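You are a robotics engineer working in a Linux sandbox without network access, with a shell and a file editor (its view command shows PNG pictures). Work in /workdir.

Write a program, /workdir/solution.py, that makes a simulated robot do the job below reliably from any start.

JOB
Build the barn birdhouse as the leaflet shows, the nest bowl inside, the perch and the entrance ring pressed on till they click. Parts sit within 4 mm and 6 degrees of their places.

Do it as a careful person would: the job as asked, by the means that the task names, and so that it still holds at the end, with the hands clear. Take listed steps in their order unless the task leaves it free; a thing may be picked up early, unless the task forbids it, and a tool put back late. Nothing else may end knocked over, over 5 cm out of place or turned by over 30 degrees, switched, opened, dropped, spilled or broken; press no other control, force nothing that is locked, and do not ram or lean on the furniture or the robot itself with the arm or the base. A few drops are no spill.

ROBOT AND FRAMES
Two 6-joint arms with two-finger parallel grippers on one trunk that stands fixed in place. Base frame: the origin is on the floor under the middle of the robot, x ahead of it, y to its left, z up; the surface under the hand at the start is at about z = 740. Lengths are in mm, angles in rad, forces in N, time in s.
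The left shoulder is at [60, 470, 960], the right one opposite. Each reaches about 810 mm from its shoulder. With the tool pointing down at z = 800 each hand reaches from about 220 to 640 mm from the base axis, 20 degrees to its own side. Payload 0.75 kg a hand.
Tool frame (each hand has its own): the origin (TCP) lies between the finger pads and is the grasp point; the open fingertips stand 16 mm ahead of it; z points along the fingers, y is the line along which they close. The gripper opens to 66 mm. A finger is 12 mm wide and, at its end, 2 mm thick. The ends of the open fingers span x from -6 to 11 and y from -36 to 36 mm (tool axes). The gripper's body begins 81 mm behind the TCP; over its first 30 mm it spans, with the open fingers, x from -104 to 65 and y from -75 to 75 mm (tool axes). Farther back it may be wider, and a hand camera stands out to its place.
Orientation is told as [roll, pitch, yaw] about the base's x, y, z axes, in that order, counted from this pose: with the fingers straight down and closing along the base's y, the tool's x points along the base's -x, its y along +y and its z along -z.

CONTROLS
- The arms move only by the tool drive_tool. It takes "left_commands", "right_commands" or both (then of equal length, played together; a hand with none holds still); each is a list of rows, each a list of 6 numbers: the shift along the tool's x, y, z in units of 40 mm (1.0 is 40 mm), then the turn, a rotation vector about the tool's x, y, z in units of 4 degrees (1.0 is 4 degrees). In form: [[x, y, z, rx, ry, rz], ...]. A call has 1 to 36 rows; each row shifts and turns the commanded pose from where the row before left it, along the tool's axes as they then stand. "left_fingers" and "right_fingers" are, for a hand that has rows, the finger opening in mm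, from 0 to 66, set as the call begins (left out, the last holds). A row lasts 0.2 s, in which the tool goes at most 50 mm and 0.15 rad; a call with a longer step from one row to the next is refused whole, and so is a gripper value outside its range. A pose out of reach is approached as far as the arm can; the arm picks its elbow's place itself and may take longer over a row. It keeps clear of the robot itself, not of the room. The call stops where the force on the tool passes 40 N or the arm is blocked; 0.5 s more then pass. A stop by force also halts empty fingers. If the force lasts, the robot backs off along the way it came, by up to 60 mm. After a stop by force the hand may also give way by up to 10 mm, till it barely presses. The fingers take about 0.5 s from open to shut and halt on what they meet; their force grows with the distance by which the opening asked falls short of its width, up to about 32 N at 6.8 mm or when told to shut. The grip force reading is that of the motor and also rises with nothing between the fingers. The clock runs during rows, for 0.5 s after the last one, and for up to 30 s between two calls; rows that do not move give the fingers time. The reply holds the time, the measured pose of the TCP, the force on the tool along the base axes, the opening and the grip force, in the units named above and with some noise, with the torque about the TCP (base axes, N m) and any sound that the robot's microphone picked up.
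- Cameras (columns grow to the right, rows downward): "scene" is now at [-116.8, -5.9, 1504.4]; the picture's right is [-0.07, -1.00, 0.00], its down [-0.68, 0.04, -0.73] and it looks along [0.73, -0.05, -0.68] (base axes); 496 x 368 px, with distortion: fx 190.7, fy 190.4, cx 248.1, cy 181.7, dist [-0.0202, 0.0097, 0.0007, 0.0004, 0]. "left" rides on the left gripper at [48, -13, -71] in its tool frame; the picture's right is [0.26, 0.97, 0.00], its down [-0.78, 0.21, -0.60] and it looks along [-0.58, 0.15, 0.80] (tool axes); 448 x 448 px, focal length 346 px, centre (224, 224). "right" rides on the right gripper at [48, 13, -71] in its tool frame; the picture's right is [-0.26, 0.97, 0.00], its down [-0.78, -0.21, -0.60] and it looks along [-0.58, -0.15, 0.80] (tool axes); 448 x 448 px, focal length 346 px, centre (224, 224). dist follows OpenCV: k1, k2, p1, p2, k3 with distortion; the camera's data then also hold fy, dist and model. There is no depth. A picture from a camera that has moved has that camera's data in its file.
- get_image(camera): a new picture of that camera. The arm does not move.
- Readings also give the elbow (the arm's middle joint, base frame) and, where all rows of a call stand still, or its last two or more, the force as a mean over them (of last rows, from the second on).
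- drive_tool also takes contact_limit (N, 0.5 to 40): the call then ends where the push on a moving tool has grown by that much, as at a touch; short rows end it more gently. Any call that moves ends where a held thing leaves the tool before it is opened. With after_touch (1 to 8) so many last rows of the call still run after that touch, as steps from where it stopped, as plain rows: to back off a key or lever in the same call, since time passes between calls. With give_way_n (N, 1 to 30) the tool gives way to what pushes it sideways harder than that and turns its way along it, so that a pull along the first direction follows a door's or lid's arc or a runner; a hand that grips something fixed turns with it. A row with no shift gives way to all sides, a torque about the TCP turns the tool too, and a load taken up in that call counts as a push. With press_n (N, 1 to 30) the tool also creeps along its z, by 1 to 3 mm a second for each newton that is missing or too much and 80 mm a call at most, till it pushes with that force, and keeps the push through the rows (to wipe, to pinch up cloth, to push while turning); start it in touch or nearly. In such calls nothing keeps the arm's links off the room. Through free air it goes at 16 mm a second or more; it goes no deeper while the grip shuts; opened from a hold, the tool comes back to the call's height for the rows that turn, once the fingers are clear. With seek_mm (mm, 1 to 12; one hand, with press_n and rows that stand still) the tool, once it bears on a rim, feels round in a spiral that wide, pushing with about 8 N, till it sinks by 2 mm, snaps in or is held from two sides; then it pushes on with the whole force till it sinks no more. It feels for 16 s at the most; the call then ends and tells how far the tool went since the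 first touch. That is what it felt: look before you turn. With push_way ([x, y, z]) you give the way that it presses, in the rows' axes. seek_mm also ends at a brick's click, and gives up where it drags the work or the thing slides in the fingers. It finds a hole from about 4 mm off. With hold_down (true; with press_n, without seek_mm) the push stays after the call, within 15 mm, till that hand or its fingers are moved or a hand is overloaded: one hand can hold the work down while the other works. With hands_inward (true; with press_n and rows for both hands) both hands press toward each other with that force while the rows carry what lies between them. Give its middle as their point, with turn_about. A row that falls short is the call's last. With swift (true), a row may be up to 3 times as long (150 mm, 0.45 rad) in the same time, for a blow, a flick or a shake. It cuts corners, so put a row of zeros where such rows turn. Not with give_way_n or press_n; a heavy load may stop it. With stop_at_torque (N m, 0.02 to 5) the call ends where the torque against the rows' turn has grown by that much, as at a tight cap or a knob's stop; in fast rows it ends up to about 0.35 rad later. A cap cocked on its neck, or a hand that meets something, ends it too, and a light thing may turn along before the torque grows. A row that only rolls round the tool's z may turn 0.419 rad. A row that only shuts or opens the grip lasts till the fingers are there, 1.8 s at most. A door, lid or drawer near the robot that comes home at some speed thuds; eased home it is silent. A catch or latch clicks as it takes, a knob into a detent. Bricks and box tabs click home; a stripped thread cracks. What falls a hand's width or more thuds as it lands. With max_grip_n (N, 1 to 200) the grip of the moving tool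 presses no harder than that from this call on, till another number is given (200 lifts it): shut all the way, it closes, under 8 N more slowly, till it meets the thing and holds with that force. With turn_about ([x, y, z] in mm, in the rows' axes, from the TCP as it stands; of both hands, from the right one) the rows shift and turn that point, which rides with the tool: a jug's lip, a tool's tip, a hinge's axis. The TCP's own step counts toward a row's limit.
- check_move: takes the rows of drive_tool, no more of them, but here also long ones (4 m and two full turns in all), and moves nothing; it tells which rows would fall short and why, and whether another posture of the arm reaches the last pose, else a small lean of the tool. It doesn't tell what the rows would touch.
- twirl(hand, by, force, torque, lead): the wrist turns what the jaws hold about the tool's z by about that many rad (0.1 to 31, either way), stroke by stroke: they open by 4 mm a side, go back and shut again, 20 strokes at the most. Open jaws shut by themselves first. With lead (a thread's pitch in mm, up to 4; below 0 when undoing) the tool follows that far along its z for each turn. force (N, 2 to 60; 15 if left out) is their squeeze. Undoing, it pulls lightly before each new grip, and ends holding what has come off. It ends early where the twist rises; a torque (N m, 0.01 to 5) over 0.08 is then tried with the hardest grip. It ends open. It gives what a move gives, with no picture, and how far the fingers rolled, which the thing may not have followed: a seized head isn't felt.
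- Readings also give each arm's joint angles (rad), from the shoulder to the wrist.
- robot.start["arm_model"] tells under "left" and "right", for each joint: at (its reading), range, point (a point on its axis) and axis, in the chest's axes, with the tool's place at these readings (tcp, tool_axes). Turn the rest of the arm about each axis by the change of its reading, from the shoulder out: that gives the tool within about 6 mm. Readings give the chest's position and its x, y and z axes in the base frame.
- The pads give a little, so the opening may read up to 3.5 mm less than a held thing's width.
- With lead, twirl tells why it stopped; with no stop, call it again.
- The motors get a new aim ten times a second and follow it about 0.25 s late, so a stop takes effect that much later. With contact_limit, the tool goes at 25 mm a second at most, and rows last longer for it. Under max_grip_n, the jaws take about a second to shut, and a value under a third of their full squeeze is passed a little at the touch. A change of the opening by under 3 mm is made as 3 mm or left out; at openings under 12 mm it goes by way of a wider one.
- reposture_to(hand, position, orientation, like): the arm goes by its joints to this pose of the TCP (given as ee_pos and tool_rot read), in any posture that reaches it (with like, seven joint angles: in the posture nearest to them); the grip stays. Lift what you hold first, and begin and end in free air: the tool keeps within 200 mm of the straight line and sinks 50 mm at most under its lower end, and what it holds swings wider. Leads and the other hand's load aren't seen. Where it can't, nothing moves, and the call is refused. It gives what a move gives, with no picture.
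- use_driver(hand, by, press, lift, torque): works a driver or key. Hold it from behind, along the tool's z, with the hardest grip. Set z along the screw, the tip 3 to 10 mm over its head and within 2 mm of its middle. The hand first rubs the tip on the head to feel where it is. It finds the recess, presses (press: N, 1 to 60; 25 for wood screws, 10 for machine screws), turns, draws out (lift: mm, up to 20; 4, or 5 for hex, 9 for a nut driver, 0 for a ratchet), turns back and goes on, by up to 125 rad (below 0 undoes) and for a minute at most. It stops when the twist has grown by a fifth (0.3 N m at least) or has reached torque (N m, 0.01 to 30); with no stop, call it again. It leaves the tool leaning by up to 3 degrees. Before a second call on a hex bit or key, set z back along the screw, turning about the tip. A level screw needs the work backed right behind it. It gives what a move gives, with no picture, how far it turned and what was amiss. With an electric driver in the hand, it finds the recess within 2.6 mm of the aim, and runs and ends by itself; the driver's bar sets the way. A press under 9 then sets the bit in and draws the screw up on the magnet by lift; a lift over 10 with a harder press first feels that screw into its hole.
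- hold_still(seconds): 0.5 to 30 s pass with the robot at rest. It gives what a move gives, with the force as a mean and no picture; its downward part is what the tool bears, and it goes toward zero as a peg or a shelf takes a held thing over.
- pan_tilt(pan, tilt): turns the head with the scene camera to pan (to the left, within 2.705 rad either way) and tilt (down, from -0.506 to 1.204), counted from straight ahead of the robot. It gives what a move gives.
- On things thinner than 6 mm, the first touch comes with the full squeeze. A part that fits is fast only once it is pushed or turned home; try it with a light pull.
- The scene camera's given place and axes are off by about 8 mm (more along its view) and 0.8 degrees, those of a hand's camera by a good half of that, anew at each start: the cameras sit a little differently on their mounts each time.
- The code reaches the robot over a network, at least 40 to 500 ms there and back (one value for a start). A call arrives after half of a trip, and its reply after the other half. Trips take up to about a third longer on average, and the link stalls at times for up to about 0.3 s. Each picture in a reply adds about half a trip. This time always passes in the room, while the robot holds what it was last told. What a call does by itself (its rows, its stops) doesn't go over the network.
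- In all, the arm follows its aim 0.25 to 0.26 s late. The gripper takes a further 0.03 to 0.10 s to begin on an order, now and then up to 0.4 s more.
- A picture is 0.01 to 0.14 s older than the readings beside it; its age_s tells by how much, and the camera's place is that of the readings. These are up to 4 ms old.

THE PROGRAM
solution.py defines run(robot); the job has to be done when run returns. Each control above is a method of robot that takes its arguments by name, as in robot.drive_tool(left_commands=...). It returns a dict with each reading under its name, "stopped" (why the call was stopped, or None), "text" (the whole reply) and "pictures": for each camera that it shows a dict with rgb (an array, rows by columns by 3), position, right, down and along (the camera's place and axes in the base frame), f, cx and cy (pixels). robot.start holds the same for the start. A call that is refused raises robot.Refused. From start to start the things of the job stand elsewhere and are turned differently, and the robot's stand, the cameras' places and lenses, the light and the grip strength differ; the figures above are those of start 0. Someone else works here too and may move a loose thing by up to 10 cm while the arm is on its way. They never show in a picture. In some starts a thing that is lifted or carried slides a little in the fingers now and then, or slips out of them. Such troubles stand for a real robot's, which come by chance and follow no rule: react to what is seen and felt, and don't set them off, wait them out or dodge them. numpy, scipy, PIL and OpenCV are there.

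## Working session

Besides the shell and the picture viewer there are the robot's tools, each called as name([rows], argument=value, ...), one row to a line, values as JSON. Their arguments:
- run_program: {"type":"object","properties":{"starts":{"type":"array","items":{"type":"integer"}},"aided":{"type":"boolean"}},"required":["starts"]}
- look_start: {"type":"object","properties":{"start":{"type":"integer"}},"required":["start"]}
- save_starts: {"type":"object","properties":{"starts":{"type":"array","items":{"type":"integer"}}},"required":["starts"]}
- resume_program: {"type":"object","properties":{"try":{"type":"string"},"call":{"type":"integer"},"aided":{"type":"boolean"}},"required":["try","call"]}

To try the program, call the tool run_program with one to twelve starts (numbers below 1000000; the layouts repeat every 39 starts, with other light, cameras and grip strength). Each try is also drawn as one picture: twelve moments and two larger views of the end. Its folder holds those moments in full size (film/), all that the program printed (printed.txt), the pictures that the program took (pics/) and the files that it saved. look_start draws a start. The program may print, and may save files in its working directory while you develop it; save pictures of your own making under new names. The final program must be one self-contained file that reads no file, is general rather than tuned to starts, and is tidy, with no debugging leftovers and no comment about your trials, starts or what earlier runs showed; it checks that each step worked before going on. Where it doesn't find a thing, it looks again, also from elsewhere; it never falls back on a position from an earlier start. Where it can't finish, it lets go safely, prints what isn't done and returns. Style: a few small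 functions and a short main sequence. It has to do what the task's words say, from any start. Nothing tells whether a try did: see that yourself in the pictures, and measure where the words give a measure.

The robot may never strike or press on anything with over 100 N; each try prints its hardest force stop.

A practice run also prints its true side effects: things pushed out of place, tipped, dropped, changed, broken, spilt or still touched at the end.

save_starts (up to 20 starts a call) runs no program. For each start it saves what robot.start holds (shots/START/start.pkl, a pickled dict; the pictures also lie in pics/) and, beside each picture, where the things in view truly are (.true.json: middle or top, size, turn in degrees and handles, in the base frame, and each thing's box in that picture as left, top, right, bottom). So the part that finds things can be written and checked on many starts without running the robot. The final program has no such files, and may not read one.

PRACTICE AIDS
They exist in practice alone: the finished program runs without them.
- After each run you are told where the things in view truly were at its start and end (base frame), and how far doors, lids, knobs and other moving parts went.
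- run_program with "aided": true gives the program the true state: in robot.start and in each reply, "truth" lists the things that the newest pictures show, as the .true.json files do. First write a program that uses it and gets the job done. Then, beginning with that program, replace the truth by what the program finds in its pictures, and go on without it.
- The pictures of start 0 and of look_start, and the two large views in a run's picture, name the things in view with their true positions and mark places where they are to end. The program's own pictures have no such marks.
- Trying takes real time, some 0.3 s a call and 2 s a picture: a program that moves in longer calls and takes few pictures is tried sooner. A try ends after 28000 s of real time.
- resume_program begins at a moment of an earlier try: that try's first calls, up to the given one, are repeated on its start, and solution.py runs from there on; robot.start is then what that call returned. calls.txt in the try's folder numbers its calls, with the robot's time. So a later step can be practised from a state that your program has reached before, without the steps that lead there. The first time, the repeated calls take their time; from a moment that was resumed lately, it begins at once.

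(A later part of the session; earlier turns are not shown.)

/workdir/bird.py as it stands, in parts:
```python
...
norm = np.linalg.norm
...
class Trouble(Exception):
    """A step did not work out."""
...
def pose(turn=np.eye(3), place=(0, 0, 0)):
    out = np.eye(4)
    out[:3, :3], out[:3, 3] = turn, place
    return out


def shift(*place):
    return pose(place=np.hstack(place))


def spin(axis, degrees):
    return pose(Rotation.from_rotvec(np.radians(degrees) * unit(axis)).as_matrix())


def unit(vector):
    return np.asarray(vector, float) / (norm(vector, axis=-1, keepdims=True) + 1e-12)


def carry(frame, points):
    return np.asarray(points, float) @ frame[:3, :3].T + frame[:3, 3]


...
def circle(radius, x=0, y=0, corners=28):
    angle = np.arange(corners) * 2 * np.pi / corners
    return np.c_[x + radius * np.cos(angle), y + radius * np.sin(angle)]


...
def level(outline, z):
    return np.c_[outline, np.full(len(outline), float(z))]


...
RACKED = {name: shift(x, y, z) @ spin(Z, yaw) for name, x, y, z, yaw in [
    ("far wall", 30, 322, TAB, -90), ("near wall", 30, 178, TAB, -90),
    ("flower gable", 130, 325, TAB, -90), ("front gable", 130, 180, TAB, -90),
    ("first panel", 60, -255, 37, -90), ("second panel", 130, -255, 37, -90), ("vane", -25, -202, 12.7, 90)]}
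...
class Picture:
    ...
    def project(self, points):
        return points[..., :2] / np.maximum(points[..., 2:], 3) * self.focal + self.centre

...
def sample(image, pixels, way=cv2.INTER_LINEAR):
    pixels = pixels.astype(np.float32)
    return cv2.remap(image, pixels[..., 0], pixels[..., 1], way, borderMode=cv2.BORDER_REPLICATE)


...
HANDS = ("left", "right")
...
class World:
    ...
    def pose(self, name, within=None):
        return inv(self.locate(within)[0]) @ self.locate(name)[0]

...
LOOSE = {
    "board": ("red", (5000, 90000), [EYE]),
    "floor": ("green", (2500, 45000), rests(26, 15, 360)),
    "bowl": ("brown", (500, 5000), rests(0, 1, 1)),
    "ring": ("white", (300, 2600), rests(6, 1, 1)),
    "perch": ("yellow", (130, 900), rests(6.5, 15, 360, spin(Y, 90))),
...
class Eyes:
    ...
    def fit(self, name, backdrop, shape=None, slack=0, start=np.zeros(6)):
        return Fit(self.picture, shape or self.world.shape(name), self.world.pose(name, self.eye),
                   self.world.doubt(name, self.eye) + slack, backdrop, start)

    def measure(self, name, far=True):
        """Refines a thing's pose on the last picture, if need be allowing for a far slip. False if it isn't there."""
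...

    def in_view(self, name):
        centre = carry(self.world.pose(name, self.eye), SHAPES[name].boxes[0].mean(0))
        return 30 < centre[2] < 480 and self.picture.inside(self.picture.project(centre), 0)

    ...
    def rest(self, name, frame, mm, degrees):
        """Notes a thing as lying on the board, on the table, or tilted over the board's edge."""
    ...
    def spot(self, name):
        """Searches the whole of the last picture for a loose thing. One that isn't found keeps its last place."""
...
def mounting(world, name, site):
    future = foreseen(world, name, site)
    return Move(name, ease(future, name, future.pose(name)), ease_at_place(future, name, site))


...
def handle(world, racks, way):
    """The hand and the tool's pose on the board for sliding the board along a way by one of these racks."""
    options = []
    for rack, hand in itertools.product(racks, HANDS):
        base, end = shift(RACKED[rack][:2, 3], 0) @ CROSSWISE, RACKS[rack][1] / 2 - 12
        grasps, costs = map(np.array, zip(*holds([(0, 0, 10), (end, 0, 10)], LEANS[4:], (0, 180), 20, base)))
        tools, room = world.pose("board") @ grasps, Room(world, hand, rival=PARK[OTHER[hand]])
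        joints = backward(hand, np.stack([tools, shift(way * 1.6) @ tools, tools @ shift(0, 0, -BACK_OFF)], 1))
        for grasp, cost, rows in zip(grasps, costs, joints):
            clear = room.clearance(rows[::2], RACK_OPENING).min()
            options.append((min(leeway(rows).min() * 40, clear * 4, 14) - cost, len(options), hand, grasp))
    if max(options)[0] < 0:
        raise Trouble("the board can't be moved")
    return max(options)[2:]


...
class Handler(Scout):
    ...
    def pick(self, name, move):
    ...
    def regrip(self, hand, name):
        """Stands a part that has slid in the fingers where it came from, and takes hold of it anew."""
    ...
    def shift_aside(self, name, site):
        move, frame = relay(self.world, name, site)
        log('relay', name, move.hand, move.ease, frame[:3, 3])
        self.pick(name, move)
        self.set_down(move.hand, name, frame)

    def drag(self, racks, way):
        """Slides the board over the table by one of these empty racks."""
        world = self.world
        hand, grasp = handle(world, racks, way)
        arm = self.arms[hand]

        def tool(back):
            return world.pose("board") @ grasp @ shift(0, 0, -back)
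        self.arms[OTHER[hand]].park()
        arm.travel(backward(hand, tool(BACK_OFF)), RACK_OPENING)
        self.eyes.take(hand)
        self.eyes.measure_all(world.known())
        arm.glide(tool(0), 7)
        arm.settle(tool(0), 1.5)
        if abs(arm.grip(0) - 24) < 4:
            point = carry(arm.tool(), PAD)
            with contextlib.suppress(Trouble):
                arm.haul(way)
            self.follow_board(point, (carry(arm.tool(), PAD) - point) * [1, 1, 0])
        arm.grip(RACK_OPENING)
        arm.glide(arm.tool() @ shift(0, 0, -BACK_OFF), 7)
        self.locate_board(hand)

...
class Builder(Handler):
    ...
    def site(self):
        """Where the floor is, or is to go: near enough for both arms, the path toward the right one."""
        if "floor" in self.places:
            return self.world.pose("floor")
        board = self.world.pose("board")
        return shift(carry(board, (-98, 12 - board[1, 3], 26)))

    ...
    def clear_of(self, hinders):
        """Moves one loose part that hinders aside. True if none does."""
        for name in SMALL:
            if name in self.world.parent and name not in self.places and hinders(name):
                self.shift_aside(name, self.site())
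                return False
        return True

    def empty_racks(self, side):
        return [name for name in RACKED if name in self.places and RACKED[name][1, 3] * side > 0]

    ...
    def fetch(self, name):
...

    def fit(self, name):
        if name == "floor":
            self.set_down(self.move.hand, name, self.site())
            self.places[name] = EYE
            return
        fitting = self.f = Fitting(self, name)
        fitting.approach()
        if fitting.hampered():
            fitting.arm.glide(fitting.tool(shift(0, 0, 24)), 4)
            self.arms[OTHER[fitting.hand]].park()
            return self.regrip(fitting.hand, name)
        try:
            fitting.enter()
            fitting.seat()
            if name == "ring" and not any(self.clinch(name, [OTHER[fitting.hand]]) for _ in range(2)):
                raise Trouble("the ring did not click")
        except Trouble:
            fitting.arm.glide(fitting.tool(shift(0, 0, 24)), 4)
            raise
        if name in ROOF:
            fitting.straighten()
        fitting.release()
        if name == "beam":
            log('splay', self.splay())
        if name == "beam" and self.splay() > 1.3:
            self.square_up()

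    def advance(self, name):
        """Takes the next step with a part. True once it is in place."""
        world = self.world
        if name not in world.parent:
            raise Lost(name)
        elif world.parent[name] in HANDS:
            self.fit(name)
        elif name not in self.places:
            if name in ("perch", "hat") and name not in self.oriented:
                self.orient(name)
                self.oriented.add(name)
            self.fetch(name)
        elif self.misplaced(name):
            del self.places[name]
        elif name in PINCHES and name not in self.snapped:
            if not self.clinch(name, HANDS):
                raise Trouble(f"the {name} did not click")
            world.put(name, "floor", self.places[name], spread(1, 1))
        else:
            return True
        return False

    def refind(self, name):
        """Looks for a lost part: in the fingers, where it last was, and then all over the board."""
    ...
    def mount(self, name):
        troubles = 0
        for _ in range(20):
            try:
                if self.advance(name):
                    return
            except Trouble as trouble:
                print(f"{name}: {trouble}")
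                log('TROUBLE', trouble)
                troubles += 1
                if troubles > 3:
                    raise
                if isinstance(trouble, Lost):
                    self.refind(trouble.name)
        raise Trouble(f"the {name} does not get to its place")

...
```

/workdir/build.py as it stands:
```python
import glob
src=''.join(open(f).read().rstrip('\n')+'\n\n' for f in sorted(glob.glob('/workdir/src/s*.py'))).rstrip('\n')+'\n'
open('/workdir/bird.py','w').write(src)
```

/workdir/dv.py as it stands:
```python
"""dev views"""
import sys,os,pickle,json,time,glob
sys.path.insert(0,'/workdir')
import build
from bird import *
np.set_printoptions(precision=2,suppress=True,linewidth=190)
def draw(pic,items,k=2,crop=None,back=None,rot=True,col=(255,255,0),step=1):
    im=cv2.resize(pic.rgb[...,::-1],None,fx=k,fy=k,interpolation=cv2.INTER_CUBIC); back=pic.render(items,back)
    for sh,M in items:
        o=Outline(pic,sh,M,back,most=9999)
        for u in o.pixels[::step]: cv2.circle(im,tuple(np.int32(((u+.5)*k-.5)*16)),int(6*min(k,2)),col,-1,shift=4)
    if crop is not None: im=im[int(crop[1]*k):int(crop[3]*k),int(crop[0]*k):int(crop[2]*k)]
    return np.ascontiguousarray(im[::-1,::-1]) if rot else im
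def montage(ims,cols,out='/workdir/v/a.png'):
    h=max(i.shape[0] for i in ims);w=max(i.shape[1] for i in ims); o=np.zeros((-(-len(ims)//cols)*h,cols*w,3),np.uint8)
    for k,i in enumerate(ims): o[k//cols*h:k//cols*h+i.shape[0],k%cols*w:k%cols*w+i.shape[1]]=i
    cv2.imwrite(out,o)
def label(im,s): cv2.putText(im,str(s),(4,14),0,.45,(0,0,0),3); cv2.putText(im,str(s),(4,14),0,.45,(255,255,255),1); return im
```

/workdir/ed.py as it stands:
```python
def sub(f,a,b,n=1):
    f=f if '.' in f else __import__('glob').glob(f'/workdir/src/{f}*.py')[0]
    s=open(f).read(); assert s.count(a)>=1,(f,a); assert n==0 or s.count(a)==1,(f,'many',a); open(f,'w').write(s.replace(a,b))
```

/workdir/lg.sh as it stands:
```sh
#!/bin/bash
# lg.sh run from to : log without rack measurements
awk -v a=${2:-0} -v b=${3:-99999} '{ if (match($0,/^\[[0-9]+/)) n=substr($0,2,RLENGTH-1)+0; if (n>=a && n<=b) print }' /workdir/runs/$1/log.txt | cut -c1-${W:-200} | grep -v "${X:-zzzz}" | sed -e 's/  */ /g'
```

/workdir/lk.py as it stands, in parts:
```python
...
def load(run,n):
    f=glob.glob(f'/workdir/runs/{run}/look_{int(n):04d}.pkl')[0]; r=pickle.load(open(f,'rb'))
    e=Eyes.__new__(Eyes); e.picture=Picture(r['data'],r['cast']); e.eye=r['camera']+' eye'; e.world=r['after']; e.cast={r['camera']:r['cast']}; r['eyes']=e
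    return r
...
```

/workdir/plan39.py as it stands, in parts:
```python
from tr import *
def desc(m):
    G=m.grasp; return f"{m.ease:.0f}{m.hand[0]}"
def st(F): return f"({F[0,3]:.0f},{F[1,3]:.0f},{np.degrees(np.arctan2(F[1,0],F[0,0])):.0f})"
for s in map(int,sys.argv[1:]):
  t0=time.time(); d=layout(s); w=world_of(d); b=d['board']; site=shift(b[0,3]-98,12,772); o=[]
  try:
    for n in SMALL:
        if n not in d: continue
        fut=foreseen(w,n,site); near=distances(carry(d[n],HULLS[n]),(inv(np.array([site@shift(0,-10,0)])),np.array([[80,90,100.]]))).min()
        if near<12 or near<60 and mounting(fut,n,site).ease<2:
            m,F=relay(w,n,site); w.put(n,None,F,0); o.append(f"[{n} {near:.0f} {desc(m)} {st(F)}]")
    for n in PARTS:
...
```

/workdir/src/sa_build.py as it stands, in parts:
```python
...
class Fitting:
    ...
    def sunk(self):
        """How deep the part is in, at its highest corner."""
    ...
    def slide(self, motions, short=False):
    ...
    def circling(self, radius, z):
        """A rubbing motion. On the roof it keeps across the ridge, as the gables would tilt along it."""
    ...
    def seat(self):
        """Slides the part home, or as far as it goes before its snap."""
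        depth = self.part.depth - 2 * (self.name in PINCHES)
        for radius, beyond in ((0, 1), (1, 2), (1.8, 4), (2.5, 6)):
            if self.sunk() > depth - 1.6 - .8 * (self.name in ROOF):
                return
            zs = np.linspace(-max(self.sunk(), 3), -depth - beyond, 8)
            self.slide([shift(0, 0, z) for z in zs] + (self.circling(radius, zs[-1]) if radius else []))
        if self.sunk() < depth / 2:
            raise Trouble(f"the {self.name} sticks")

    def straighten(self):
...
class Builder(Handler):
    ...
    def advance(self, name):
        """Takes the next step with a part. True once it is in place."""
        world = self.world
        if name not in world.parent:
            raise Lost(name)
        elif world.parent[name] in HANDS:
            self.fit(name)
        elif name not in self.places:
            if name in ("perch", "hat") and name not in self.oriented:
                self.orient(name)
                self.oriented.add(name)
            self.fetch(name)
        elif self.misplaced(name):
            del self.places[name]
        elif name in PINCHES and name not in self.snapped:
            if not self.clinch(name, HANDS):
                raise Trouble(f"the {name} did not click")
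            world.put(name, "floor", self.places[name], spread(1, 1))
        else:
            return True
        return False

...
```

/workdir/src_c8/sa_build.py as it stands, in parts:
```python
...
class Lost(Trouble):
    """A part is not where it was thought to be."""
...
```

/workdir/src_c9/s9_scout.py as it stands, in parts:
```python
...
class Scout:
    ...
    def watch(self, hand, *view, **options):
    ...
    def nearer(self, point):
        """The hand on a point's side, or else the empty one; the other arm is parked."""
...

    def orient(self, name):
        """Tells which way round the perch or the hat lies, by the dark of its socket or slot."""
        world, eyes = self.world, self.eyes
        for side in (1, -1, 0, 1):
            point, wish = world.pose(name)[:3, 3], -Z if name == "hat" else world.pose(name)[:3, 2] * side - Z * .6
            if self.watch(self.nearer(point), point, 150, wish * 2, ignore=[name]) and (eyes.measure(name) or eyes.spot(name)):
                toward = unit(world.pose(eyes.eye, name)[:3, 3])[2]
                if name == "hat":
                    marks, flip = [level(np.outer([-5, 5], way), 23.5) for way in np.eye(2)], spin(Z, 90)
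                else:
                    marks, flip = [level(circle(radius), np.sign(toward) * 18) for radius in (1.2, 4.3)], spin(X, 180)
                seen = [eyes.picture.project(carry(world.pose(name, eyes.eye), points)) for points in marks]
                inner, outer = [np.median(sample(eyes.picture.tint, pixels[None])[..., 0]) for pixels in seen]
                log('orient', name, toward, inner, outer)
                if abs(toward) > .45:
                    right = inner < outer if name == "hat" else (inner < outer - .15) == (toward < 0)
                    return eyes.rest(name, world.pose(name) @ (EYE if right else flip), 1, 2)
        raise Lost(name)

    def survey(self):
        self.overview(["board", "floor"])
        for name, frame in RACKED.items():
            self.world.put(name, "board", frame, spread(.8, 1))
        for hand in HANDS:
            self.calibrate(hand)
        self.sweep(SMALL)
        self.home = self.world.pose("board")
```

```bash
cd /workdir && ./lg.sh 032_start131 700 716 | grep -v "NO q0.00\|wall\|gable" | cut -c1-150; python lk.py 032_start131 704@hat 707@hat 708@hat 710@hat 711@hat 713@hat c=3;  ./lg.sh 032_start153 140 165 | grep -v settle| cut -c1-150
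```

```text
[700 1487s] settle 1 [ 0.14 -0.44 -0.25 0.13 -0.09 -0.2 ] 1.8
[700 1487s] hover [ 0.14 -0.44 1.55 0.13 -0.09 -0.2 ] -1.6
[701 1489s] slide [-0.37 -0.18 -1.85 -0.09 -0.02 0.11] 1.8
[702 1489s] r floor: ok q0.34 f0.33 n85 s0.4 d0.2/0.1
[702 1489s] r cupola: ok q0.81 f0.74 n87 s0.7 d0.2/0.4
[702 1489s] r perch: ok q0.53 f0.72 n55 s0.2 d0.1/0.1
[702 1489s] r ring: ok q0.62 f0.38 n147 s0.2 d0.1/0.1
[702 1489s] r beam: ok q0.82 f0.58 n149 s0.8 d0.2/0.4
[702 1489s] r first panel: ok q0.94 f0.84 n207 s0.2 d0.1/0.0
[702 1489s] r second panel: ok q0.68 f0.91 n286 s0.6 d0.2/0.2
[702 1489s] r hat: ok q0.67 f0.59 n156 s0.4 d0.3/0.2
[703 1489s] l beam: ok q0.34 f0.59 n85 s1.2 d0.3/0.3
[703 1489s] l first panel: ok q0.63 f0.88 n268 s2.5 d0.5/0.2
[703 1489s] l second panel: ok q0.80 f0.90 n69 s1.6 d0.4/0.1
[703 1489s] l hat: ok q0.61 f0.74 n134 s1.2 d0.2/0.2
[703 1489s] sight [-0.22 -0.71 -1.64 -0.6 -0.03 0.05] 1.6
[704 1494s] slide [ 0.21 0.05 -4.32 -0.1 -0.17 -0.27] 4.3
[705 1494s] r floor: NO q0.29 f0.25 n86 s0.3 d0.2/0.2 x1
[705 1494s] r cupola: ok q0.53 f0.59 n69 s0.4 d0.2/0.0
[705 1494s] r perch: ok q0.48 f0.67 n54 s0.2 d0.1/0.1
[705 1494s] r ring: ok q0.59 f0.38 n148 s0.3 d0.2/0.1
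[705 1494s] r beam: ok q0.83 f0.60 n144 s0.7 d0.3/0.2
[705 1494s] r first panel: ok q0.96 f0.89 n206 s0.3 d0.1/0.1
[705 1494s] r second panel: ok q0.64 f0.85 n295 s0.7 d0.3/0.1
[705 1494s] r hat: ok q0.63 f0.50 n151 s0.5 d0.3/0.4
[706 1494s] l beam: ok q0.30 f0.54 n118 s3.8 d0.9/1.2
[706 1494s] l first panel: ok q0.62 f0.88 n271 s1.8 d0.3/0.2
[706 1494s] l second panel: ok q0.80 f0.91 n64 s1.3 d0.2/0.1
[706 1494s] l hat: ok q0.61 f0.74 n135 s1.9 d0.4/0.3
[706 1494s] sight [-0.03 -0.56 -4.27 -0.03 -0.23 -0.22] 4.3
[707 1504s] slide [ 0.29 0.41 -1.47 -0.26 -0.23 -0.07] 1.4
[708 1504s] r floor: NO q0.29 f0.25 n85 s0.2 d0.1/0.1 x1
[708 1504s] r cupola: ok q0.50 f0.62 n92 s1.2 d0.4/0.7
[708 1504s] r perch: ok q0.48 f0.67 n51 s0.5 d0.3/0.2
[708 1504s] r ring: ok q0.61 f0.38 n148 s0.5 d0.4/0.1
[708 1504s] r beam: ok q0.80 f0.60 n154 s1.2 d0.4/0.6
[708 1504s] r first panel: ok q0.97 f0.89 n206 s0.3 d0.2/0.1
[708 1504s] r second panel: ok q0.63 f0.86 n292 s0.8 d0.4/0.1
[708 1504s] r hat: ok q0.58 f0.52 n153 s2.4 d2.0/2.6
[709 1504s] l beam: ok q0.40 f0.62 n135 s3.2 d0.5/1.0
[709 1504s] l first panel: ok q0.85 f0.90 n275 s3.2 d0.8/0.1
[709 1504s] l second panel: ok q0.81 f0.86 n69 s1.5 d0.2/0.1
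[709 1504s] l hat: ok q0.65 f0.75 n136 s1.6 d0.4/0.4
[709 1504s] sight [ 0.73 -0.03 0.16 -1.14 -3.42 0.24] -0.5
[710 1514s] slide [ 3.07 0.52 0.51 -1.21 -3.22 0.85] 0
[711 1514s] r floor: NO q0.30 f0.26 n86 s0.2 d0.4/0.2 x1
[711 1514s] r cupola: ok q0.40 f0.57 n104 s1.8 d0.2/1.2
[711 1514s] r perch: ok q0.50 f0.68 n54 s0.2 d0.1/0.0
[711 1514s] r ring: ok q0.61 f0.40 n151 s0.3 d0.1/0.1
[711 1514s] r beam: ok q0.82 f0.59 n154 s0.8 d0.3/0.3
[711 1514s] r first panel: ok q0.94 f0.88 n215 s0.3 d0.2/0.1
[711 1514s] r second panel: ok q0.64 f0.87 n289 s0.5 d0.2/0.1
[711 1514s] r hat: ok q0.59 f0.52 n155 s0.3 d0.3/0.1
[712 1514s] l beam: ok q0.46 f0.60 n117 s1.6 d0.4/0.4
[712 1514s] l first panel: ok q0.85 f0.91 n270 s1.9 d0.3/0.1
[712 1514s] l second panel: ok q0.77 f0.84 n65 s1.4 d0.2/0.1
[712 1514s] l hat: ok q0.64 f0.75 n134 s1.8 d0.4/0.2
[712 1514s] sight [ 4.11 -0. 0.91 -1.3 -1.77 0.62] 0
[713 1524s] slide [ 3.63 0.28 0.53 -1.19 -2.82 0.44] 0
[714 1524s] r floor: ok q0.31 f0.28 n84 s0.4 d0.2/0.1
[714 1524s] r cupola: ok q0.41 f0.58 n105 s1.1 d0.6/0.2
[714 1524s] r perch: ok q0.50 f0.69 n52 s0.4 d0.1/0.3
[714 1524s] r ring: ok q0.61 f0.40 n151 s0.4 d0.3/0.1
[714 1524s] r beam: ok q0.81 f0.59 n154 s0.7 d0.4/0.3
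[714 1524s] r first panel: ok q0.99 f0.88 n213 s0.3 d0.2/0.1
[714 1524s] r second panel: ok q0.66 f0.88 n293 s0.8 d0.4/0.1
[714 1524s] r hat: ok q0.60 f0.55 n150 s0.5 d0.4/0.3
[715 1524s] l beam: ok q0.51 f0.48 n78 s3.0 d0.6/0.3
[715 1524s] l first panel: ok q0.89 f0.88 n276 s2.8 d0.8/0.1
[715 1524s] l second panel: ok q0.86 f0.90 n65 s1.8 d0.3/0.1
[715 1524s] l hat: ok q0.64 f0.74 n135 s1.7 d0.3/0.0
[715 1524s] sight [ 3.03 0.6 1.02 -1.29 -3.14 0.59] 0
[716 1530s] TROUBLE the hat sticks
[141 408s] hover [ 0.52 0.57 6.86 0.64 -0.02 0. ] -7.1
[141 408s] hampered? 1.3 5.0 0.34
[142 408s] r floor: ok q0.72 f0.73 n300 s0.4 d0.2/0.0
[142 408s] r bowl: ok q0.81 f0.69 n139 s0.1 d0.0/0.0
[142 408s] sight [ 0.26 0.66 7.11 0.65 -0.07 -0.01] -7.3
[149 420s] hover [-0.12 -0.6 1.18 0.35 -0.16 0.25] -1.3
[150 422s] slide [-0.38 -0.16 -3.59 1.37 0.02 0.47] 3.2
[151 422s] r floor: ok q0.66 f0.73 n277 s0.5 d0.3/0.0
[151 422s] r bowl: ok q0.79 f0.68 n139 s0.1 d0.0/0.0
[151 422s] sight [-0.46 -0.38 -3.38 1.31 -0.08 0.38] 3.0
[152 425s] slide [ 1.53 1.37 -2.3 0.57 -0.62 -0.23] 2.0
[153 425s] r floor: ok q0.65 f0.72 n281 s2.7 d1.2/0.0
[153 425s] r bowl: ok q0.78 f0.67 n138 s0.8 d0.6/1.3
[153 425s] sight [ 0.76 0.65 -1.88 1.2 -1.73 -0.11] 1.0
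[154 432s] slide [ 4.58 5.93 -0.02 2.18 -2.28 0.44] 0
[155 432s] r floor: ok q0.70 f0.72 n287 s0.3 d0.1/0.0
[155 432s] r bowl: ok q0.78 f0.67 n140 s0.7 d0.8/0.9
[155 432s] sight [ 3.82 5.44 0.56 1.81 -1.51 0.31] 0
[156 439s] slide [ 4.1 6.45 -0.07 1.96 -1.58 0.13] 0
[157 439s] r floor: ok q0.70 f0.73 n283 s0.4 d0.1/0.0
[157 439s] r bowl: ok q0.79 f0.69 n140 s0.4 d0.4/0.1
[157 439s] sight [ 3.97 6.03 0.64 1.96 -1.59 0.18] 0
[158 446s] slide [ 2.91 7.03 -1.2 2.18 -1.24 0.18] 0
[159 446s] r floor: ok q0.67 f0.71 n271 s0.5 d0.3/0.0
[159 446s] r bowl: ok q0.79 f0.69 n140 s1.9 d2.1/1.2
[159 446s] sight [ 1.56 6.6 0.51 1.98 -0.19 0.18] 0
[160 449s] TROUBLE the bowl sticks
[162 450s] r floor: ok q0.75 f0.77 n298 s0.5 d0.1/0.1
[162 450s] r bowl: ok q0.80 f0.67 n140 s0.1 d0.1/0.2
[162 450s] sight [-0.89 -0.86 20.62 -0.05 0.06 -0.17] -20.7
[164 453s] hover [ 0.02 1.23 8.19 0.36 0.03 -0.03] -8.3
[164 453s] hampered? 2.8 1.9 0.32
[165 453s] r floor: ok q0.72 f0.74 n297 s0.5 d0.3/0.1
[165 453s] r bowl: ok q0.81 f0.68 n140 s0.0 d0.0/0.0
[165 453s] sight [-0.04 0.85 8.18 0.33 -0.12 -0.02] -8.3Traceback (most recent call last):
  File "/workdir/lk.py", line 26, in <module>
    plain=a.endswith('!'); a=a.rstrip('!'); n,_,c=a.partition('@'); r=load(run,n)
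                                                                      ~~~~^^^^^^^
  File "/workdir/lk.py", line 4, in load
    f=glob.glob(f'/workdir/runs/{run}/look_{int(n):04d}.pkl')[0]; r=pickle.load(open(f,'rb'))
      ~~~~~~~~~~~~~~~~~~~~~~~~~~~~~~~~~~~~~~~~~~~~~~~~~~~~~~~^^^
IndexError: list index out of range
```

```bash
cd /workdir && awk '$1>=139 && $1<=175' runs/032_start153/moves.txt | cut -c1-170; ./lg.sh 032_start153 142 150 | grep settle; echo; awk '$1>=695 && $1<=716' runs/032_start131/moves.txt | cut -c1-170
```

```text
139 404.3 drive_tool right 5 [393.9   6.  807.9] F [-2. -1.  3.] w 51.8 q [1.095, 0.986, 1.097, -0.573, 0.814, -1.902]
140 406.0 drive_tool right 5 [396.1  10.4 811. ] F [2. 5. 1.] w 51.8 q [1.092, 0.987, 1.086, -0.566, 0.804, -1.908]
141 407.6 drive_tool right 5 [395.    8.7 808. ] F [3. 4. 1.] w 51.8 q [1.092, 0.987, 1.096, -0.566, 0.798, -1.903]
143 409.3 drive_tool right 2 [394.9   7.2 805.1] F [ -5. -10.   2.] w 51.8 q [1.092, 0.994, 1.092, -0.566, 0.806, -1.906]
144 411.0 drive_tool right 5 [393.7   7.3 801.8] F [3. 7. 0.] w 51.8 q [1.095, 0.995, 1.106, -0.584, 0.788, -1.886]
145 412.7 drive_tool right 5 [394.9   8.3 803.9] F [2. 4. 0.] w 51.8 q [1.092, 0.995, 1.096, -0.57, 0.794, -1.902]
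146 414.4 drive_tool right 5 [393.6   8.  803.9] F [2. 5. 0.] w 51.8 q [1.095, 0.993, 1.1, -0.574, 0.796, -1.893]
147 416.1 drive_tool right 5 [395.1   8.6 803.3] F [4. 4. 1.] w 51.8 q [1.091, 0.994, 1.1, -0.572, 0.786, -1.898]
148 417.8 drive_tool right 5 [395.1   6.9 802.3] F [3. 5. 1.] w 51.8 q [1.091, 0.995, 1.101, -0.576, 0.792, -1.891]
149 419.5 drive_tool right 5 [394.2   7.5 802.3] F [3. 5. 1.] w 51.8 q [1.093, 0.994, 1.104, -0.577, 0.789, -1.894]
150 421.6 drive_tool right 7 [394.1   7.3 797.6] F [ 3.  7. -1.] w 51.8 q [1.089, 0.994, 1.123, -0.581, 0.754, -1.882]
152 424.7 drive_tool right 9 [395.5   9.6 798.7] F [-4. -5. 16.] w 51.8 q [1.095, 1.009, 1.092, -0.591, 0.787, -1.873]
154 431.8 drive_tool right 29 [399.   13.9 800.3] F [ 3. 10.  7.] w 51.8 q [1.093, 1.013, 1.084, -0.6, 0.769, -1.871]
156 438.9 drive_tool right 29 [398.9  14.6 799.7] F [3. 8. 9.] w 51.8 q [1.094, 1.015, 1.082, -0.603, 0.768, -1.863]
158 446.0 drive_tool right 29 [398.   15.2 798.3] F [3. 9. 8.] w 51.8 q [1.094, 1.016, 1.083, -0.597, 0.763, -1.865]
160 448.9 drive_tool right 8 [394.5   7.9 815.2] F [ 0. -1. -5.] w 51.8 q [1.094, 0.984, 1.07, -0.547, 0.848, -1.94]
161 450.2 drive_tool right 2 [395.5   8.8 818.5] F [ 5. 12. -4.] w 51.8 q [1.096, 0.977, 1.078, -0.567, 0.837, -1.915]
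163 452.2 drive_tool right 4 [397.1  12.1 816.1] F [-4. -9.  2.] w 51.8 q [1.097, 0.985, 1.075, -0.578, 0.819, -1.901]
164 453.3 drive_tool right 2 [396.4  10.7 806. ] F [1. 3. 3.] w 51.8 q [1.096, 1.001, 1.079, -0.581, 0.807, -1.894]
166 454.9 drive_tool right 2 [396.8   9.2 804.1] F [-5. -9.  2.] w 51.8 q [1.094, 1.004, 1.08, -0.581, 0.808, -1.899]
167 456.6 drive_tool right 5 [396.3   9.1 799.3] F [ 3.  4. -1.] w 51.8 q [1.093, 1.004, 1.1, -0.594, 0.777, -1.881]
168 458.7 drive_tool right 7 [396.6   8.2 795.4] F [-0.  2.  4.] w 51.8 q [1.091, 1.005, 1.117, -0.609, 0.752, -1.86]
170 461.8 drive_tool right 9 [397.6  11.  785.6] F [-4. -7.  4.] w 51.8 q [1.096, 1.044, 1.073, -0.61, 0.781, -1.861]
172 468.9 drive_tool right 29 [397.4  11.5 785.5] F [ 1.  4. -0.] w 51.8 q [1.097, 1.044, 1.075, -0.614, 0.777, -1.86]
174 476.0 drive_tool right 29 [399.1  14.  785.3] F [2. 8. 2.] w 51.8 q [1.096, 1.052, 1.059, -0.608, 0.78, -1.862]
[144 411s] settle 1 [-0.5 -0.82 -1.07 0.29 -0.35 0.19] -5.4
[145 413s] settle 1 [ 0.51 0.18 0.95 0.37 -0.03 0.21] -5.1
[146 414s] settle 1 [-0.73 -0.16 0.98 0.34 -0.11 0.01] -6.8
[147 416s] settle 1 [ 0.72 0.68 0.35 0.68 -0.08 0.27] -5.7
[148 418s] settle 1 [ 0.76 -1.24 -0.63 0.38 -0.1 -0.13] -4.5
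[149 420s] settle 1 [-0.12 -0.6 -0.62 0.35 -0.16 0.25] -5.5

695 1478.7 drive_tool left 5 [388.7   0.  986.3] F [ 4. -9.  2.] w 25.2 q [-1.104, 0.796, 0.816, 0.444, 1.284, 1.919]
698 1483.5 drive_tool left 2 [389.3   1.6 983. ] F [  7. -14.   1.] w 25.2 q [-1.098, 0.781, 0.852, 0.436, 1.25, 1.903]
699 1485.1 drive_tool left 5 [390.2   1.3 978.7] F [  5. -11.   3.] w 25.2 q [-1.097, 0.782, 0.866, 0.438, 1.231, 1.901]
700 1486.8 drive_tool left 5 [388.9   0.5 980.5] F [  5. -10.   2.] w 25.2 q [-1.099, 0.782, 0.859, 0.434, 1.239, 1.908]
701 1488.8 drive_tool left 7 [388.4   0.8 977.1] F [ 4. -9.  1.] w 25.2 q [-1.099, 0.781, 0.871, 0.434, 1.229, 1.896]
704 1494.5 drive_tool left 9 [388.9   1.1 974.5] F [ 3. -5.  4.] w 25.2 q [-1.099, 0.783, 0.878, 0.438, 1.222, 1.9]
707 1504.5 drive_tool left 29 [389.1   1.9 977.4] F [-6. 11. -2.] w 25.2 q [-1.097, 0.774, 0.883, 0.436, 1.218, 1.899]
710 1514.0 drive_tool left 29 [391.5   2.  978.1] F [-5. 11. -2.] w 25.2 q [-1.092, 0.779, 0.873, 0.432, 1.223, 1.895]
713 1524.3 drive_tool left 29 [390.5   2.2 977.7] F [-6. 11. -0.] w 25.2 q [-1.098, 0.77, 0.895, 0.452, 1.205, 1.879]
716 1530.2 drive_tool left 8 [ 389.5    2.4 1008.8] F [-5. 11. -5.] w 25.2 q [-1.099, 0.766, 0.795, 0.433, 1.305, 1.928]
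```

```bash
cd /workdir && grep -l "left the tool\|thud" runs/*/log.txt | tr '\n' ' '; echo; grep -h "left the tool\|thud" runs/0[23]*/log.txt | cut -c1-150; ls runs | tr '\n' ' '; cat sl.py; python sl.py 032 | cut -c1-200
```

```text
runs/017_start2/log.txt runs/019_start16/log.txt runs/032_start139/log.txt 
[71 218s]   !! drive_tool stopped in row 4 (right hand): the held thing left the tool; the commanded pose is now the measured one None time: 218.0 | l
002_start1 004_start0 005_start0 006_start0 007_start1 008_start33 009_start1 009_start33 010_start0 010_start21 010_start3 010_start5 011_start10 011_start2 012_start10 012_start2 013_start2 014_start2 015_start2 016_start2 017_start2 018_start2 019_start0 019_start16 019_start2 019_start33 020_start0 020_start16 020_start2 020_start33 021_start0 022_start0 023_start0 024_start0 025_start0 025_start33 026_start0 026_start33 027_start0 027_start1 028_start1 028_start3 029_start39 029_start40 029_start42 029_start44 029_start48 029_start51 029_start53 029_start57 029_start59 029_start67 029_start71 029_start75 030_start103 030_start108 030_start111 030_start78 030_start80 030_start83 030_start84 030_start86 030_start88 030_start92 030_start98 030_start99 031_start80 032_start125 032_start126 032_start130 032_start131 032_start132 032_start136 032_start138 032_start139 032_start146 032_start149 032_start153 032_start155 """in-hand jumps"""
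import sys,re,glob
for d in sorted(sum([glob.glob(f'/workdir/runs/{r}_start*') for r in sys.argv[1:]],[])):
    held=None; o=[]; n=0
    for l in open(d+'/log.txt',errors='ignore'):
        m=re.match(r'\[(\d+) \d+s\] gripped (.*?) \d',l)
        if m: held=m[2]; k=0; n+=1
        if held and re.search(r'\] (set down|slide|TROUBLE|hover)',l): held=None
        m=held and re.match(rf'\[(\d+) \d+s\] +(\w) {held}: (ok|NO) q(\S+) f(\S+) n(\d+) s\S+ d(\S+)/(\S+)',l)
        if m and (float(m[7])>5.5 or float(m[8])>5) and m[3]=='ok': o.append(f'{held}@{m[1]} {m[7]}/{m[8]}')
    print(d[-11:],n,'; '.join(o))
32_start125 15 
32_start126 17 
32_start130 17 
32_start131 18 beam@413 4.6/12.6
32_start132 9 flower gable@199 5.8/1.8
32_start136 16 front gable@230 8.2/1.8; beam@366 7.2/0.8; cupola@505 5.9/6.9
32_start138 20 beam@523 3.0/5.1; beam@526 3.3/6.0
32_start139 16 floor@104 6.2/0.9; bowl@125 9.5/4.4; near wall@201 11.2/2.6; near wall@204 8.1/2.9
32_start146 16 flower gable@199 9.8/4.6; beam@440 6.2/1.1
32_start149 12 perch@350 2.4/5.9
32_start153 16 
32_start155 16 floor@78 4.9/6.0; near wall@165 7.8/4.2
```

```bash
cd /workdir && ./lg.sh 032_start139 64 106 | grep -v "settle\|NO q0.00" | cut -c1-260; awk '$1>=66 && $1<=74' runs/032_start139/moves.txt | cut -c1-170;  grep -h "thud" runs/017_start2/log.txt runs/019_start16/log.txt | cut -c1-200
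```

```text
[66 209s] entered [-0.75 -0.39 -0.04 0.05 0.03 -0.02]
[67 211s] gripped floor 26.8 [-0.88 -0.74 -0.07 -0.02 -0.08 -0.21]
[68 212s] skid [ 0.54 1.01 1.17 0.28 0.38 -0.42]
[70 215s] r floor: ok q0.50 f0.46 n327 s3.8 d3.6/0.4
[70 215s] in hand floor 26.8 [ 0.76 3.29 0.29 0.11 -0.17 0.13]
[71 218s] !! drive_tool stopped in row 4 (right hand): the held thing left the tool; the commanded pose is now the measured one None time: 218.0 | left_ee_pos: [248.4, 420.0, 1059.3] | left_tool_rot
[73 233s] TROUBLE the floor is not where it was
[78 250s] l floor: NO q0.03 f0.09 n353 s0.8 d0.4/0.0
[78 250s] spot score floor 0
[80 252s] l floor: NO q0.03 f0.08 n359 s0.6 d0.6/1.2
[80 252s] spot score floor 0
[82 259s] l floor: NO q0.01 f0.02 n271 s0.8 d5.0/0.6
[82 259s] spot score floor 0
[85 266s] spot score floor 0.82
[85 266s] s spot floor: [ 543. -110. 772.] yaw 41 (1.4s)
[87 273s] l floor: ok q0.82 f0.78 n340 s1.9 d13.2/0.3
[87 273s] l floor: ok q0.82 f0.77 n341 s0.4 d0.1/0.0
[87 273s] l bowl: ok q0.57 f0.66 n99 s0.8 d0.0/0.2
[87 273s] l second panel: ok q0.90 f0.75 n150 s5.3 d4.1/1.1
[87 273s] board [504.58 -66.91 746.15 -0.12 0.02 -0.83]
[87 273s] plan floor right 7.7 z [ 0.57 0. -0.82]
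[90 284s] r floor: ok q0.66 f0.72 n302 s1.2 d0.6/0.1
[92 286s] r floor: ok q0.64 f0.69 n254 s0.7 d0.2/0.1
[97 295s] entered [ 0.33 0.49 0.23 -0.05 0.14 -0.06]
[98 296s] gripped floor 26.8 [-0.44 -0.96 0.16 0.15 -0.2 0.02]
[99 297s] skid [ 0.55 1. 1.18 0.28 0.37 -0.4 ]
[101 300s] r floor: ok q0.49 f0.47 n330 s3.6 d3.3/0.6
[101 300s] in hand floor 26.8 [ 0.01 3.08 0.31 -0.01 -0.38 0.04]
[104 310s] r floor: ok q0.52 f0.62 n186 s5.6 d6.2/0.9
66 209.4 drive_tool right 6 [ 577.6 -134.3  780.8] F [-9. -5.  4.] w 36.9 q [0.543, 1.02, 1.176, 0.29, 0.357, -0.376]
67 210.9 drive_tool right 4 [ 577.9 -134.5  780.9] F [1. 1. 0.] w 26.8 q [0.542, 1.02, 1.176, 0.298, 0.356, -0.387]
68 212.2 drive_tool right 2 [ 577.2 -135.   787.5] F [  6.   4. -10.] w 26.8 q [0.542, 1.006, 1.175, 0.278, 0.377, -0.377]
69 214.8 drive_tool right 10 [ 575.7 -135.2  827.7] F [ -0.  -1. -10.] w 26.8 q [0.543, 0.926, 1.173, 0.233, 0.461, -0.336]
71 218.0 drive_tool right 36 [ 568.1 -112.2  863.4] F [1. 1. 1.] w 0.0 q [0.584, 0.872, 1.161, 0.201, 0.48, -0.17]
72 227.1 drive_tool right 36 [ 463.6   14.4 1032.9] F [ 2.  3. -1.] w 0.0 q [0.887, 0.638, 1.075, -0.065, 0.569, 0.925]
73 233.1 drive_tool right 27 [406.8 -17.7 844.9] F [-0. -2.  2.] w 0.0 q [1.1, 0.893, 1.192, -0.764, 0.854, 1.605]
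74 234.6 drive_tool right 4 [408.8 -17.8 845.2] F [ 1.  4. -1.] w 37.1 q [1.102, 0.897, 1.192, -0.786, 0.855, 1.616]
[459 808s]   !! drive_tool None thud time: 808.2 | left_ee_pos: [247.2, 417.3, 1065.4] | left_tool_rot: [-0.054, -0.176, -0.234] | left_ft_force: [3.5, -1.4, 1.9] | left_moment: [0.0, -0.18, 0.05] | l
```

```bash
cd /workdir && python - <<'EOF'
from ed import sub
import re
s=open('src/s9_scout.py').read()
a=s.index('    def orient(self, name):'); b=s.index('    def survey(self):')
s=s[:a]+'''    def close_up(self, name, wish):
        """Measures a loose part from near by. Gives how far the camera is toward its z, 0 if it isn't seen."""
        point = self.world.pose(name)[:3, 3]
        if self.watch(self.nearer(point), point, 150, wish * 2, ignore=[name]):
            if self.eyes.measure(name) or self.eyes.spot(name):
                return unit(self.world.pose(self.eyes.eye, name)[:3, 3])[2]
        return 0

    def orient_hat(self):
        """Tells which way the hat's slot runs, by its dark."""
        if not any(self.close_up("hat", wish - Z) > .45 for wish in (0, X * .4, Y * .4)):
            raise Lost("hat")
        along, across = [self.eyes.brightness("hat", level(np.outer([-5, 5], way), 23.5)) for way in np.eye(2)]
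        log('orient hat', along, across)
        self.eyes.rest("hat", self.world.pose("hat") @ (EYE if along < across else CROSSWISE), 1, 2)

    def orient_perch(self):
        """Tells which end of the perch has the dark socket."""
        axis, socket = self.world.pose("perch")[:3, 2], np.zeros(3)
        for wish in (axis - Z * .6, -axis - Z * .6, axis - Z, -axis - Z):
            toward = self.close_up("perch", wish)
            if abs(toward) > .45:
                end = np.sign(toward)
                middle, rim = [self.eyes.brightness("perch", level(circle(radius), end * 18)) for radius in (1.2, 4.3)]
                socket += (rim - middle - .25) * end * self.world.pose("perch")[:3, 2]
                log('orient perch', toward, middle, rim, socket)
            if norm(socket) > .3:
                break
        if not socket.any():
            raise Lost("perch")
        frame = self.world.pose("perch")
        self.eyes.rest("perch", frame @ (EYE if socket @ frame[:3, 2] < 0 else spin(X, 180)), 1, 2)

'''+s[b:]
open('src/s9_scout.py','w').write(s)
sub('s7','''    def in_view(self, name):''','''    def brightness(self, name, points):
        """How bright the last picture is at these points of a thing."""
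        pixels = self.picture.project(carry(self.world.pose(name, self.eye), points))
        return np.median(sample(self.picture.tint, pixels[None])[..., 0])

    def in_view(self, name):''')
sub('sa','''                self.orient(name)
''','''                self.orient_hat() if name == "hat" else self.orient_perch()
''')
sub('sa','''            self.slide([shift(0, 0, z) for z in zs] + (self.circling(radius, zs[-1]) if radius else []))
''','''            self.slide([shift(0, 0, z) for z in zs] + (self.circling(radius, zs[-1]) if radius else []))
            if self.sunk() < .5:
                break
''')
EOF
sed -n '/def fetch/,/def return_board/p' src/sa_build.py; ./ev.sh 032_start149 | tail -22; python plan39.py 32 2>&1 | tail -20 | cut -c1-200
```

```text
    def fetch(self, name):
        move = mounting(self.world, name, self.site())
        side = np.sign(RACKED[name][1, 3]) if name in RACKED else 0
        log('plan', name, move.hand, round(move.ease, 1), 'z', move.grasp[:3, 2])
        if move.ease < 1.5 and self.empty_racks(side) and norm(self.drawn(side)) < 70:
            if self.clear_of(self.at_the_brink):
                self.drag(self.empty_racks(side), -X * (50 if move.ease < -10 else 28))
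        elif move.ease > 1:
            if name != "floor" or self.clear_of(self.in_the_way):
                self.pick(name, move)
        elif name in LOOSE:
            if name != "floor" or self.clear_of(self.in_the_way):
                self.shift_aside(name, self.site())
        else:
            raise Trouble(f"the {name} is out of reach")

    def return_board(self):
[782 1651s] hook [np.float64(45.5)]
[788 1663s] pinching (np.float64(3.0), 2, 'left')
[794 1680s] !! drive_tool None snap time: 1679.6 | left_ee_pos: [374.7, -42.6, 894.4] | left_tool_rot: [-0.028, -0.747, 
[794 1680s] clinch left [ 0.64 0. -0.77] 19.3 snap 26.9 [-1.27 -0.13 -1.8 -0.02 -0.03 -0.4 ]
[800 1688s] plan beam left 9.4 z [-0. -0.71 -0.71]
[810 1719s] gripped beam 12.9 [-0.76 -0.24 -0.65 0.12 0.2 -0.01]
[820 1751s] hampered? 1.9 18.9 0.31
[822 1751s] hook [np.float64(35.9), np.float64(3.4)]
[828 1766s] lean 0.3 [np.float64(54.4), np.float64(-54.1)]
[832 1773s] splay 0.7380213752169595
[832 1773s] off beam 0.9 0.6
[832 1773s] plan first panel right 0.0 z [-0.64 0. -0.77]
[832 1773s] TROUBLE the first panel is out of reach
[832 1773s] plan first panel right 0.0 z [-0.64 0. -0.77]
[832 1773s] TROUBLE the first panel is out of reach
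[832 1773s] plan first panel right 0.0 z [-0.64 0. -0.77]
[832 1773s] TROUBLE the first panel is out of reach
[832 1773s] plan first panel right 0.0 z [-0.64 0. -0.77]
[832 1773s] TROUBLE the first panel is out of reach
[832 1773s] Traceback (most recent call last):
bird.Trouble: the first panel is out of reach

32 [beam -12 12l (480,148,-119)] flowe -17r!!! front -17l!!! first 3r secon -17l!!! vane 4r 3s
```

```bash
cd /workdir && python - <<'EOF'
from ed import sub
s=open('src/sa_build.py').read()
a=s.index('    def empty_racks(self, side):'); b=s.index('    def fit(self, name):')
s=s[:a]+'''    def racks(self, side):
        """The empty racks on one side of the board, or else all of them."""
        names = [name for name in RACKED if RACKED[name][1, 3] * side > 0]
        return [name for name in names if name in self.places] or names

    def drawn(self, side):
        """How far one side of the board has come from where it was."""
        return carry(self.world.pose("board"), Y * side * 220) - carry(self.home, Y * side * 220)

    def fetch_loose(self, name):
        """Picks a loose part up, or moves it to where it is better taken."""
        if name in ("perch", "hat") and name not in self.oriented:
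            self.orient_hat() if name == "hat" else self.orient_perch()
            self.oriented.add(name)
        if name != "floor" or self.clear_of(self.in_the_way):
            move = mounting(self.world, name, self.site())
            log('plan', name, move.hand, round(move.ease, 1), 'z', move.grasp[:3, 2])
            self.pick(name, move) if move.ease > 1 else self.shift_aside(name, self.site())

    def fetch_racked(self, name):
        """Draws a part from its rack, or first the board nearer."""
        move, side = mounting(self.world, name, self.site()), np.sign(RACKED[name][1, 3])
        log('plan', name, move.hand, round(move.ease, 1), 'z', move.grasp[:3, 2])
        way = -X * (50 if move.ease < -10 else 28)
        hold = move.ease < 1.5 and norm(self.drawn(side)) < 70 and handle(self.world, self.racks(side), way)
        if not hold and move.ease < -1.5:
            raise Trouble(f"the {name} is out of reach")
        if not hold:
            self.pick(name, move)
        elif self.clear_of(self.at_the_brink):
            self.drag(*hold, way)

    def return_board(self):
        """Pushes the board back if it was drawn far."""
        for _ in range(4):
            side = max((1, -1), key=lambda side: norm(self.drawn(side)))
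            way = -self.drawn(side) * [1, 1, 0]
            hold = norm(way) > 36 and handle(self.world, self.racks(side), way)
            if not hold:
                break
            self.drag(*hold, way)
        if norm(self.drawn(0)) > 45:
            raise Trouble("the board is not back in its place")

'''+s[b:]
open('src/sa_build.py','w').write(s)
sub('sa','''            if name in ("perch", "hat") and name not in self.oriented:
                self.orient_hat() if name == "hat" else self.orient_perch()
                self.oriented.add(name)
            self.fetch(name)
''','''            self.fetch_loose(name) if name in LOOSE else self.fetch_racked(name)
''')
sub('sa','''    def drag(self, racks, way):
        """Slides the board over the table by one of these empty racks."""
        world = self.world
        hand, grasp = handle(world, racks, way)
        arm = self.arms[hand]
''','''    def drag(self, hand, grasp, way):
        """Slides the board over the table by one of its racks."""
        world, arm = self.world, self.arms[hand]
''')
sub('s8','''    """The hand and the tool's pose on the board for sliding the board along a way by one of these racks."""''',
'''    """The hand and the tool's pose on the board for sliding it along a way by one of these racks, or None."""''')
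sub('s8','''    if max(options)[0] < 0:
        raise Trouble("the board can't be moved")
    return max(options)[2:]
''','''    log('handle', max(options)[:3])
    return max(options)[2:] if max(options)[0] > 0 else None
''')
sub('sa','''        troubles = 0
        for _ in range(20):''','''        troubles = 0
        for _ in range(30):''')
sub('sa','''                if troubles > 3:
                    raise
                if isinstance(trouble, Lost):
                    self.refind(trouble.name)
''','''                if troubles > 5:
                    raise
                if isinstance(trouble, Lost):
                    self.refind(trouble.name)
                elif name in LOOSE and self.world.parent[name] in HANDS and troubles % 2 == 0:
                    self.oriented.discard(name)
                    self.regrip(self.move.hand, name)
''')
EOF
python build.py; ls runs/032_start149/ck*; cat > t19.py <<'EOF'
from dv import *
import bird
bird.log=print
b=pickle.load(open('runs/032_start149/ck_0832.pkl','rb'))
w=b.world
for side in (1,-1,0): print(side,b.drawn(side).round(1))
for name in ('first panel','second panel'):
    m=mounting(w,name,b.site()); print(name,m.ease,m.hand)
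h=handle(w,b.racks(-1),-X*28); print(h[0],h[1].round(2))
h=handle(w,b.racks(1),-b.drawn(1)*[1,1,0]); print(h[0],h[1].round(2))
EOF
python t19.py; ./ev.sh 032_start149 | grep -i "plan\|board\|haul\|TROUBLE"
```

```text
runs/032_start149/ck_0049.pkl
runs/032_start149/ck_0091.pkl
runs/032_start149/ck_0119.pkl
runs/032_start149/ck_0156.pkl
runs/032_start149/ck_0192.pkl
runs/032_start149/ck_0264.pkl
runs/032_start149/ck_0336.pkl
runs/032_start149/ck_0762.pkl
runs/032_start149/ck_0800.pkl
runs/032_start149/ck_0832.pkl
1 [-81.8   6.3  -0.7]
-1 [-23.6  10.5  -1. ]
0 [-52.7   8.4  -0.9]
first panel 0.027216384586749607 right
second panel -16.44590905702854 left
handle (np.float64(14.0), 134, 'right')
right [[   0.      1.      0.    -25.  ]
 [   0.94   -0.      0.34 -208.99]
 [   0.34    0.     -0.94   18.1 ]
 [   0.      0.      0.      1.  ]]
handle (np.float64(4.782002471817268), 9, 'left')
left [[ -0.    -1.    -0.    30.  ]
 [ -0.87   0.    -0.5  354.79]
 [  0.5    0.    -0.87  16.76]
 [  0.     0.     0.     1.  ]]
[4 10s] spot score board 0.67
[49 195s] plan floor right 10.4 z [ 0. 0.5 -0.87]
[68 235s] plan floor right 10.4 z [ 0. 0.5 -0.87]
[91 280s] plan bowl right 10.5 z [ 0.11 -0.61 -0.79]
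[119 336s] plan far wall left 9.7 z [ 0.77 -0. -0.64]
[156 406s] plan near wall left 7.1 z [ 0.77 -0. -0.64]
[192 473s] plan flower gable right -16.6 z [-0.64 0. -0.77]
[211 512s] plan flower gable right -16.6 z [-0.64 0. -0.77]
[216 525s] haul [-50. 0. 0.] [0. 0. 0.] [1.2, 0.3, 1.7]
[217 527s] haul [-38.93 -2.35 -0.11] [-16. 0. 0.] [20.1, -5.7, -6.1]
[218 529s] haul [-26.16 -3.94 -0.45] [-31.97 -0.97 -0.04] [19.9, -5.1, -5.5]
[219 531s] haul [-9.69 -3.27 -0.47] [-47.79 -3.35 -0.32] [19.9, -3.9, -6.5]
[220 533s] haul [-2.34 -2.88 -0.85] [-57.48 -6.62 -0.79] [15.5, -1.1, -5.1]
[220 533s] board moved [-47.22 2.89 0. ] 5.42358254129021
[224 542s] board [ 522.77 -124.84 743.52 0.22 0.42 3.75]
[224 542s] plan flower gable left 7.7 z [ 0.64 -0. -0.77]
[264 623s] plan front gable left -4.5 z [ 0.87 -0. -0.5 ]
[271 649s] haul [-28. 0. 0.] [0. 0. 0.] [-6.2, 1.9, 0.4]
[272 651s] haul [-17.33 -1.57 0.12] [-16. 0. 0.] [18.9, -4.9, -3.7]
[273 653s] haul [-3.35 -2.78 -0.1 ] [-31.93 -1.45 0.11] [17.6, -4.5, -3.4]
[273 653s] board moved [-24.37 2.74 0. ] 2.8023219678636395
[277 662s] board [ 510.35 -122.45 743.35 0.26 0.41 5.55]
[277 662s] plan front gable left 0.6 z [ 0.77 -0. -0.64]
[282 675s] haul [-28. 0. 0.] [0. 0. 0.] [0.4, -0.6, 0.6]
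[283 677s] haul [-16.81 -1.72 -0.15] [-16. 0. 0.] [16.0, -4.3, -5.8]
[284 679s] haul [-4.29 -3.11 -0.19] [-31.92 -1.63 -0.15] [17.1, -3.7, -5.9]
[285 681s] haul [-1.08 -2.63 -0.17] [-36.21 -4.73 -0.33] [17.1, -2.0, -5.2]
[285 681s] board moved [-26.57 2.65 0. ] 3.0443010662906045
[289 690s] board [ 497.93 -119.07 743.2 0.28 0.44 7.77]
[289 690s] plan front gable left 7.1 z [ 0.64 -0. -0.77]
[339 801s] plan perch right 11.1 z [ 0.76 -0.2 -0.62]
[453 1008s] TROUBLE the perch does not go in
[561 1193s] TROUBLE the perch does not go in
[662 1365s] TROUBLE the perch is not where it was
[686 1456s] plan perch right 3.2 z [ 0.87 0. -0.5 ]
[762 1607s] plan ring right 9.9 z [ 0.3 -0.17 -0.94]
[800 1688s] plan beam left 9.4 z [-0. -0.71 -0.71]
[832 1773s] plan first panel right 0.0 z [-0.64 0. -0.77]
[832 1773s] TROUBLE the first panel is out of reach
[832 1773s] plan first panel right 0.0 z [-0.64 0. -0.77]
[832 1773s] TROUBLE the first panel is out of reach
[832 1773s] plan first panel right 0.0 z [-0.64 0. -0.77]
[832 1773s] TROUBLE the first panel is out of reach
[832 1773s] plan first panel right 0.0 z [-0.64 0. -0.77]
[832 1773s] TROUBLE the first panel is out of reach
bird.Trouble: the first panel is out of reach
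```

```bash
cd /workdir && python - <<'EOF'
from ed import sub
sub('s8','shift(way * 1.6) @ tools','shift(way + unit(way) * 18) @ tools')
EOF
python build.py; python t19.py | grep handle; cat solution.py
```

```text
handle (np.float64(14.0), 134, 'right')
handle (np.float64(9.199952897720042), 8, 'left')
import sys; sys.path.insert(0,'/workdir')
from devrun import *
def run(robot):
    whole(robot)
```

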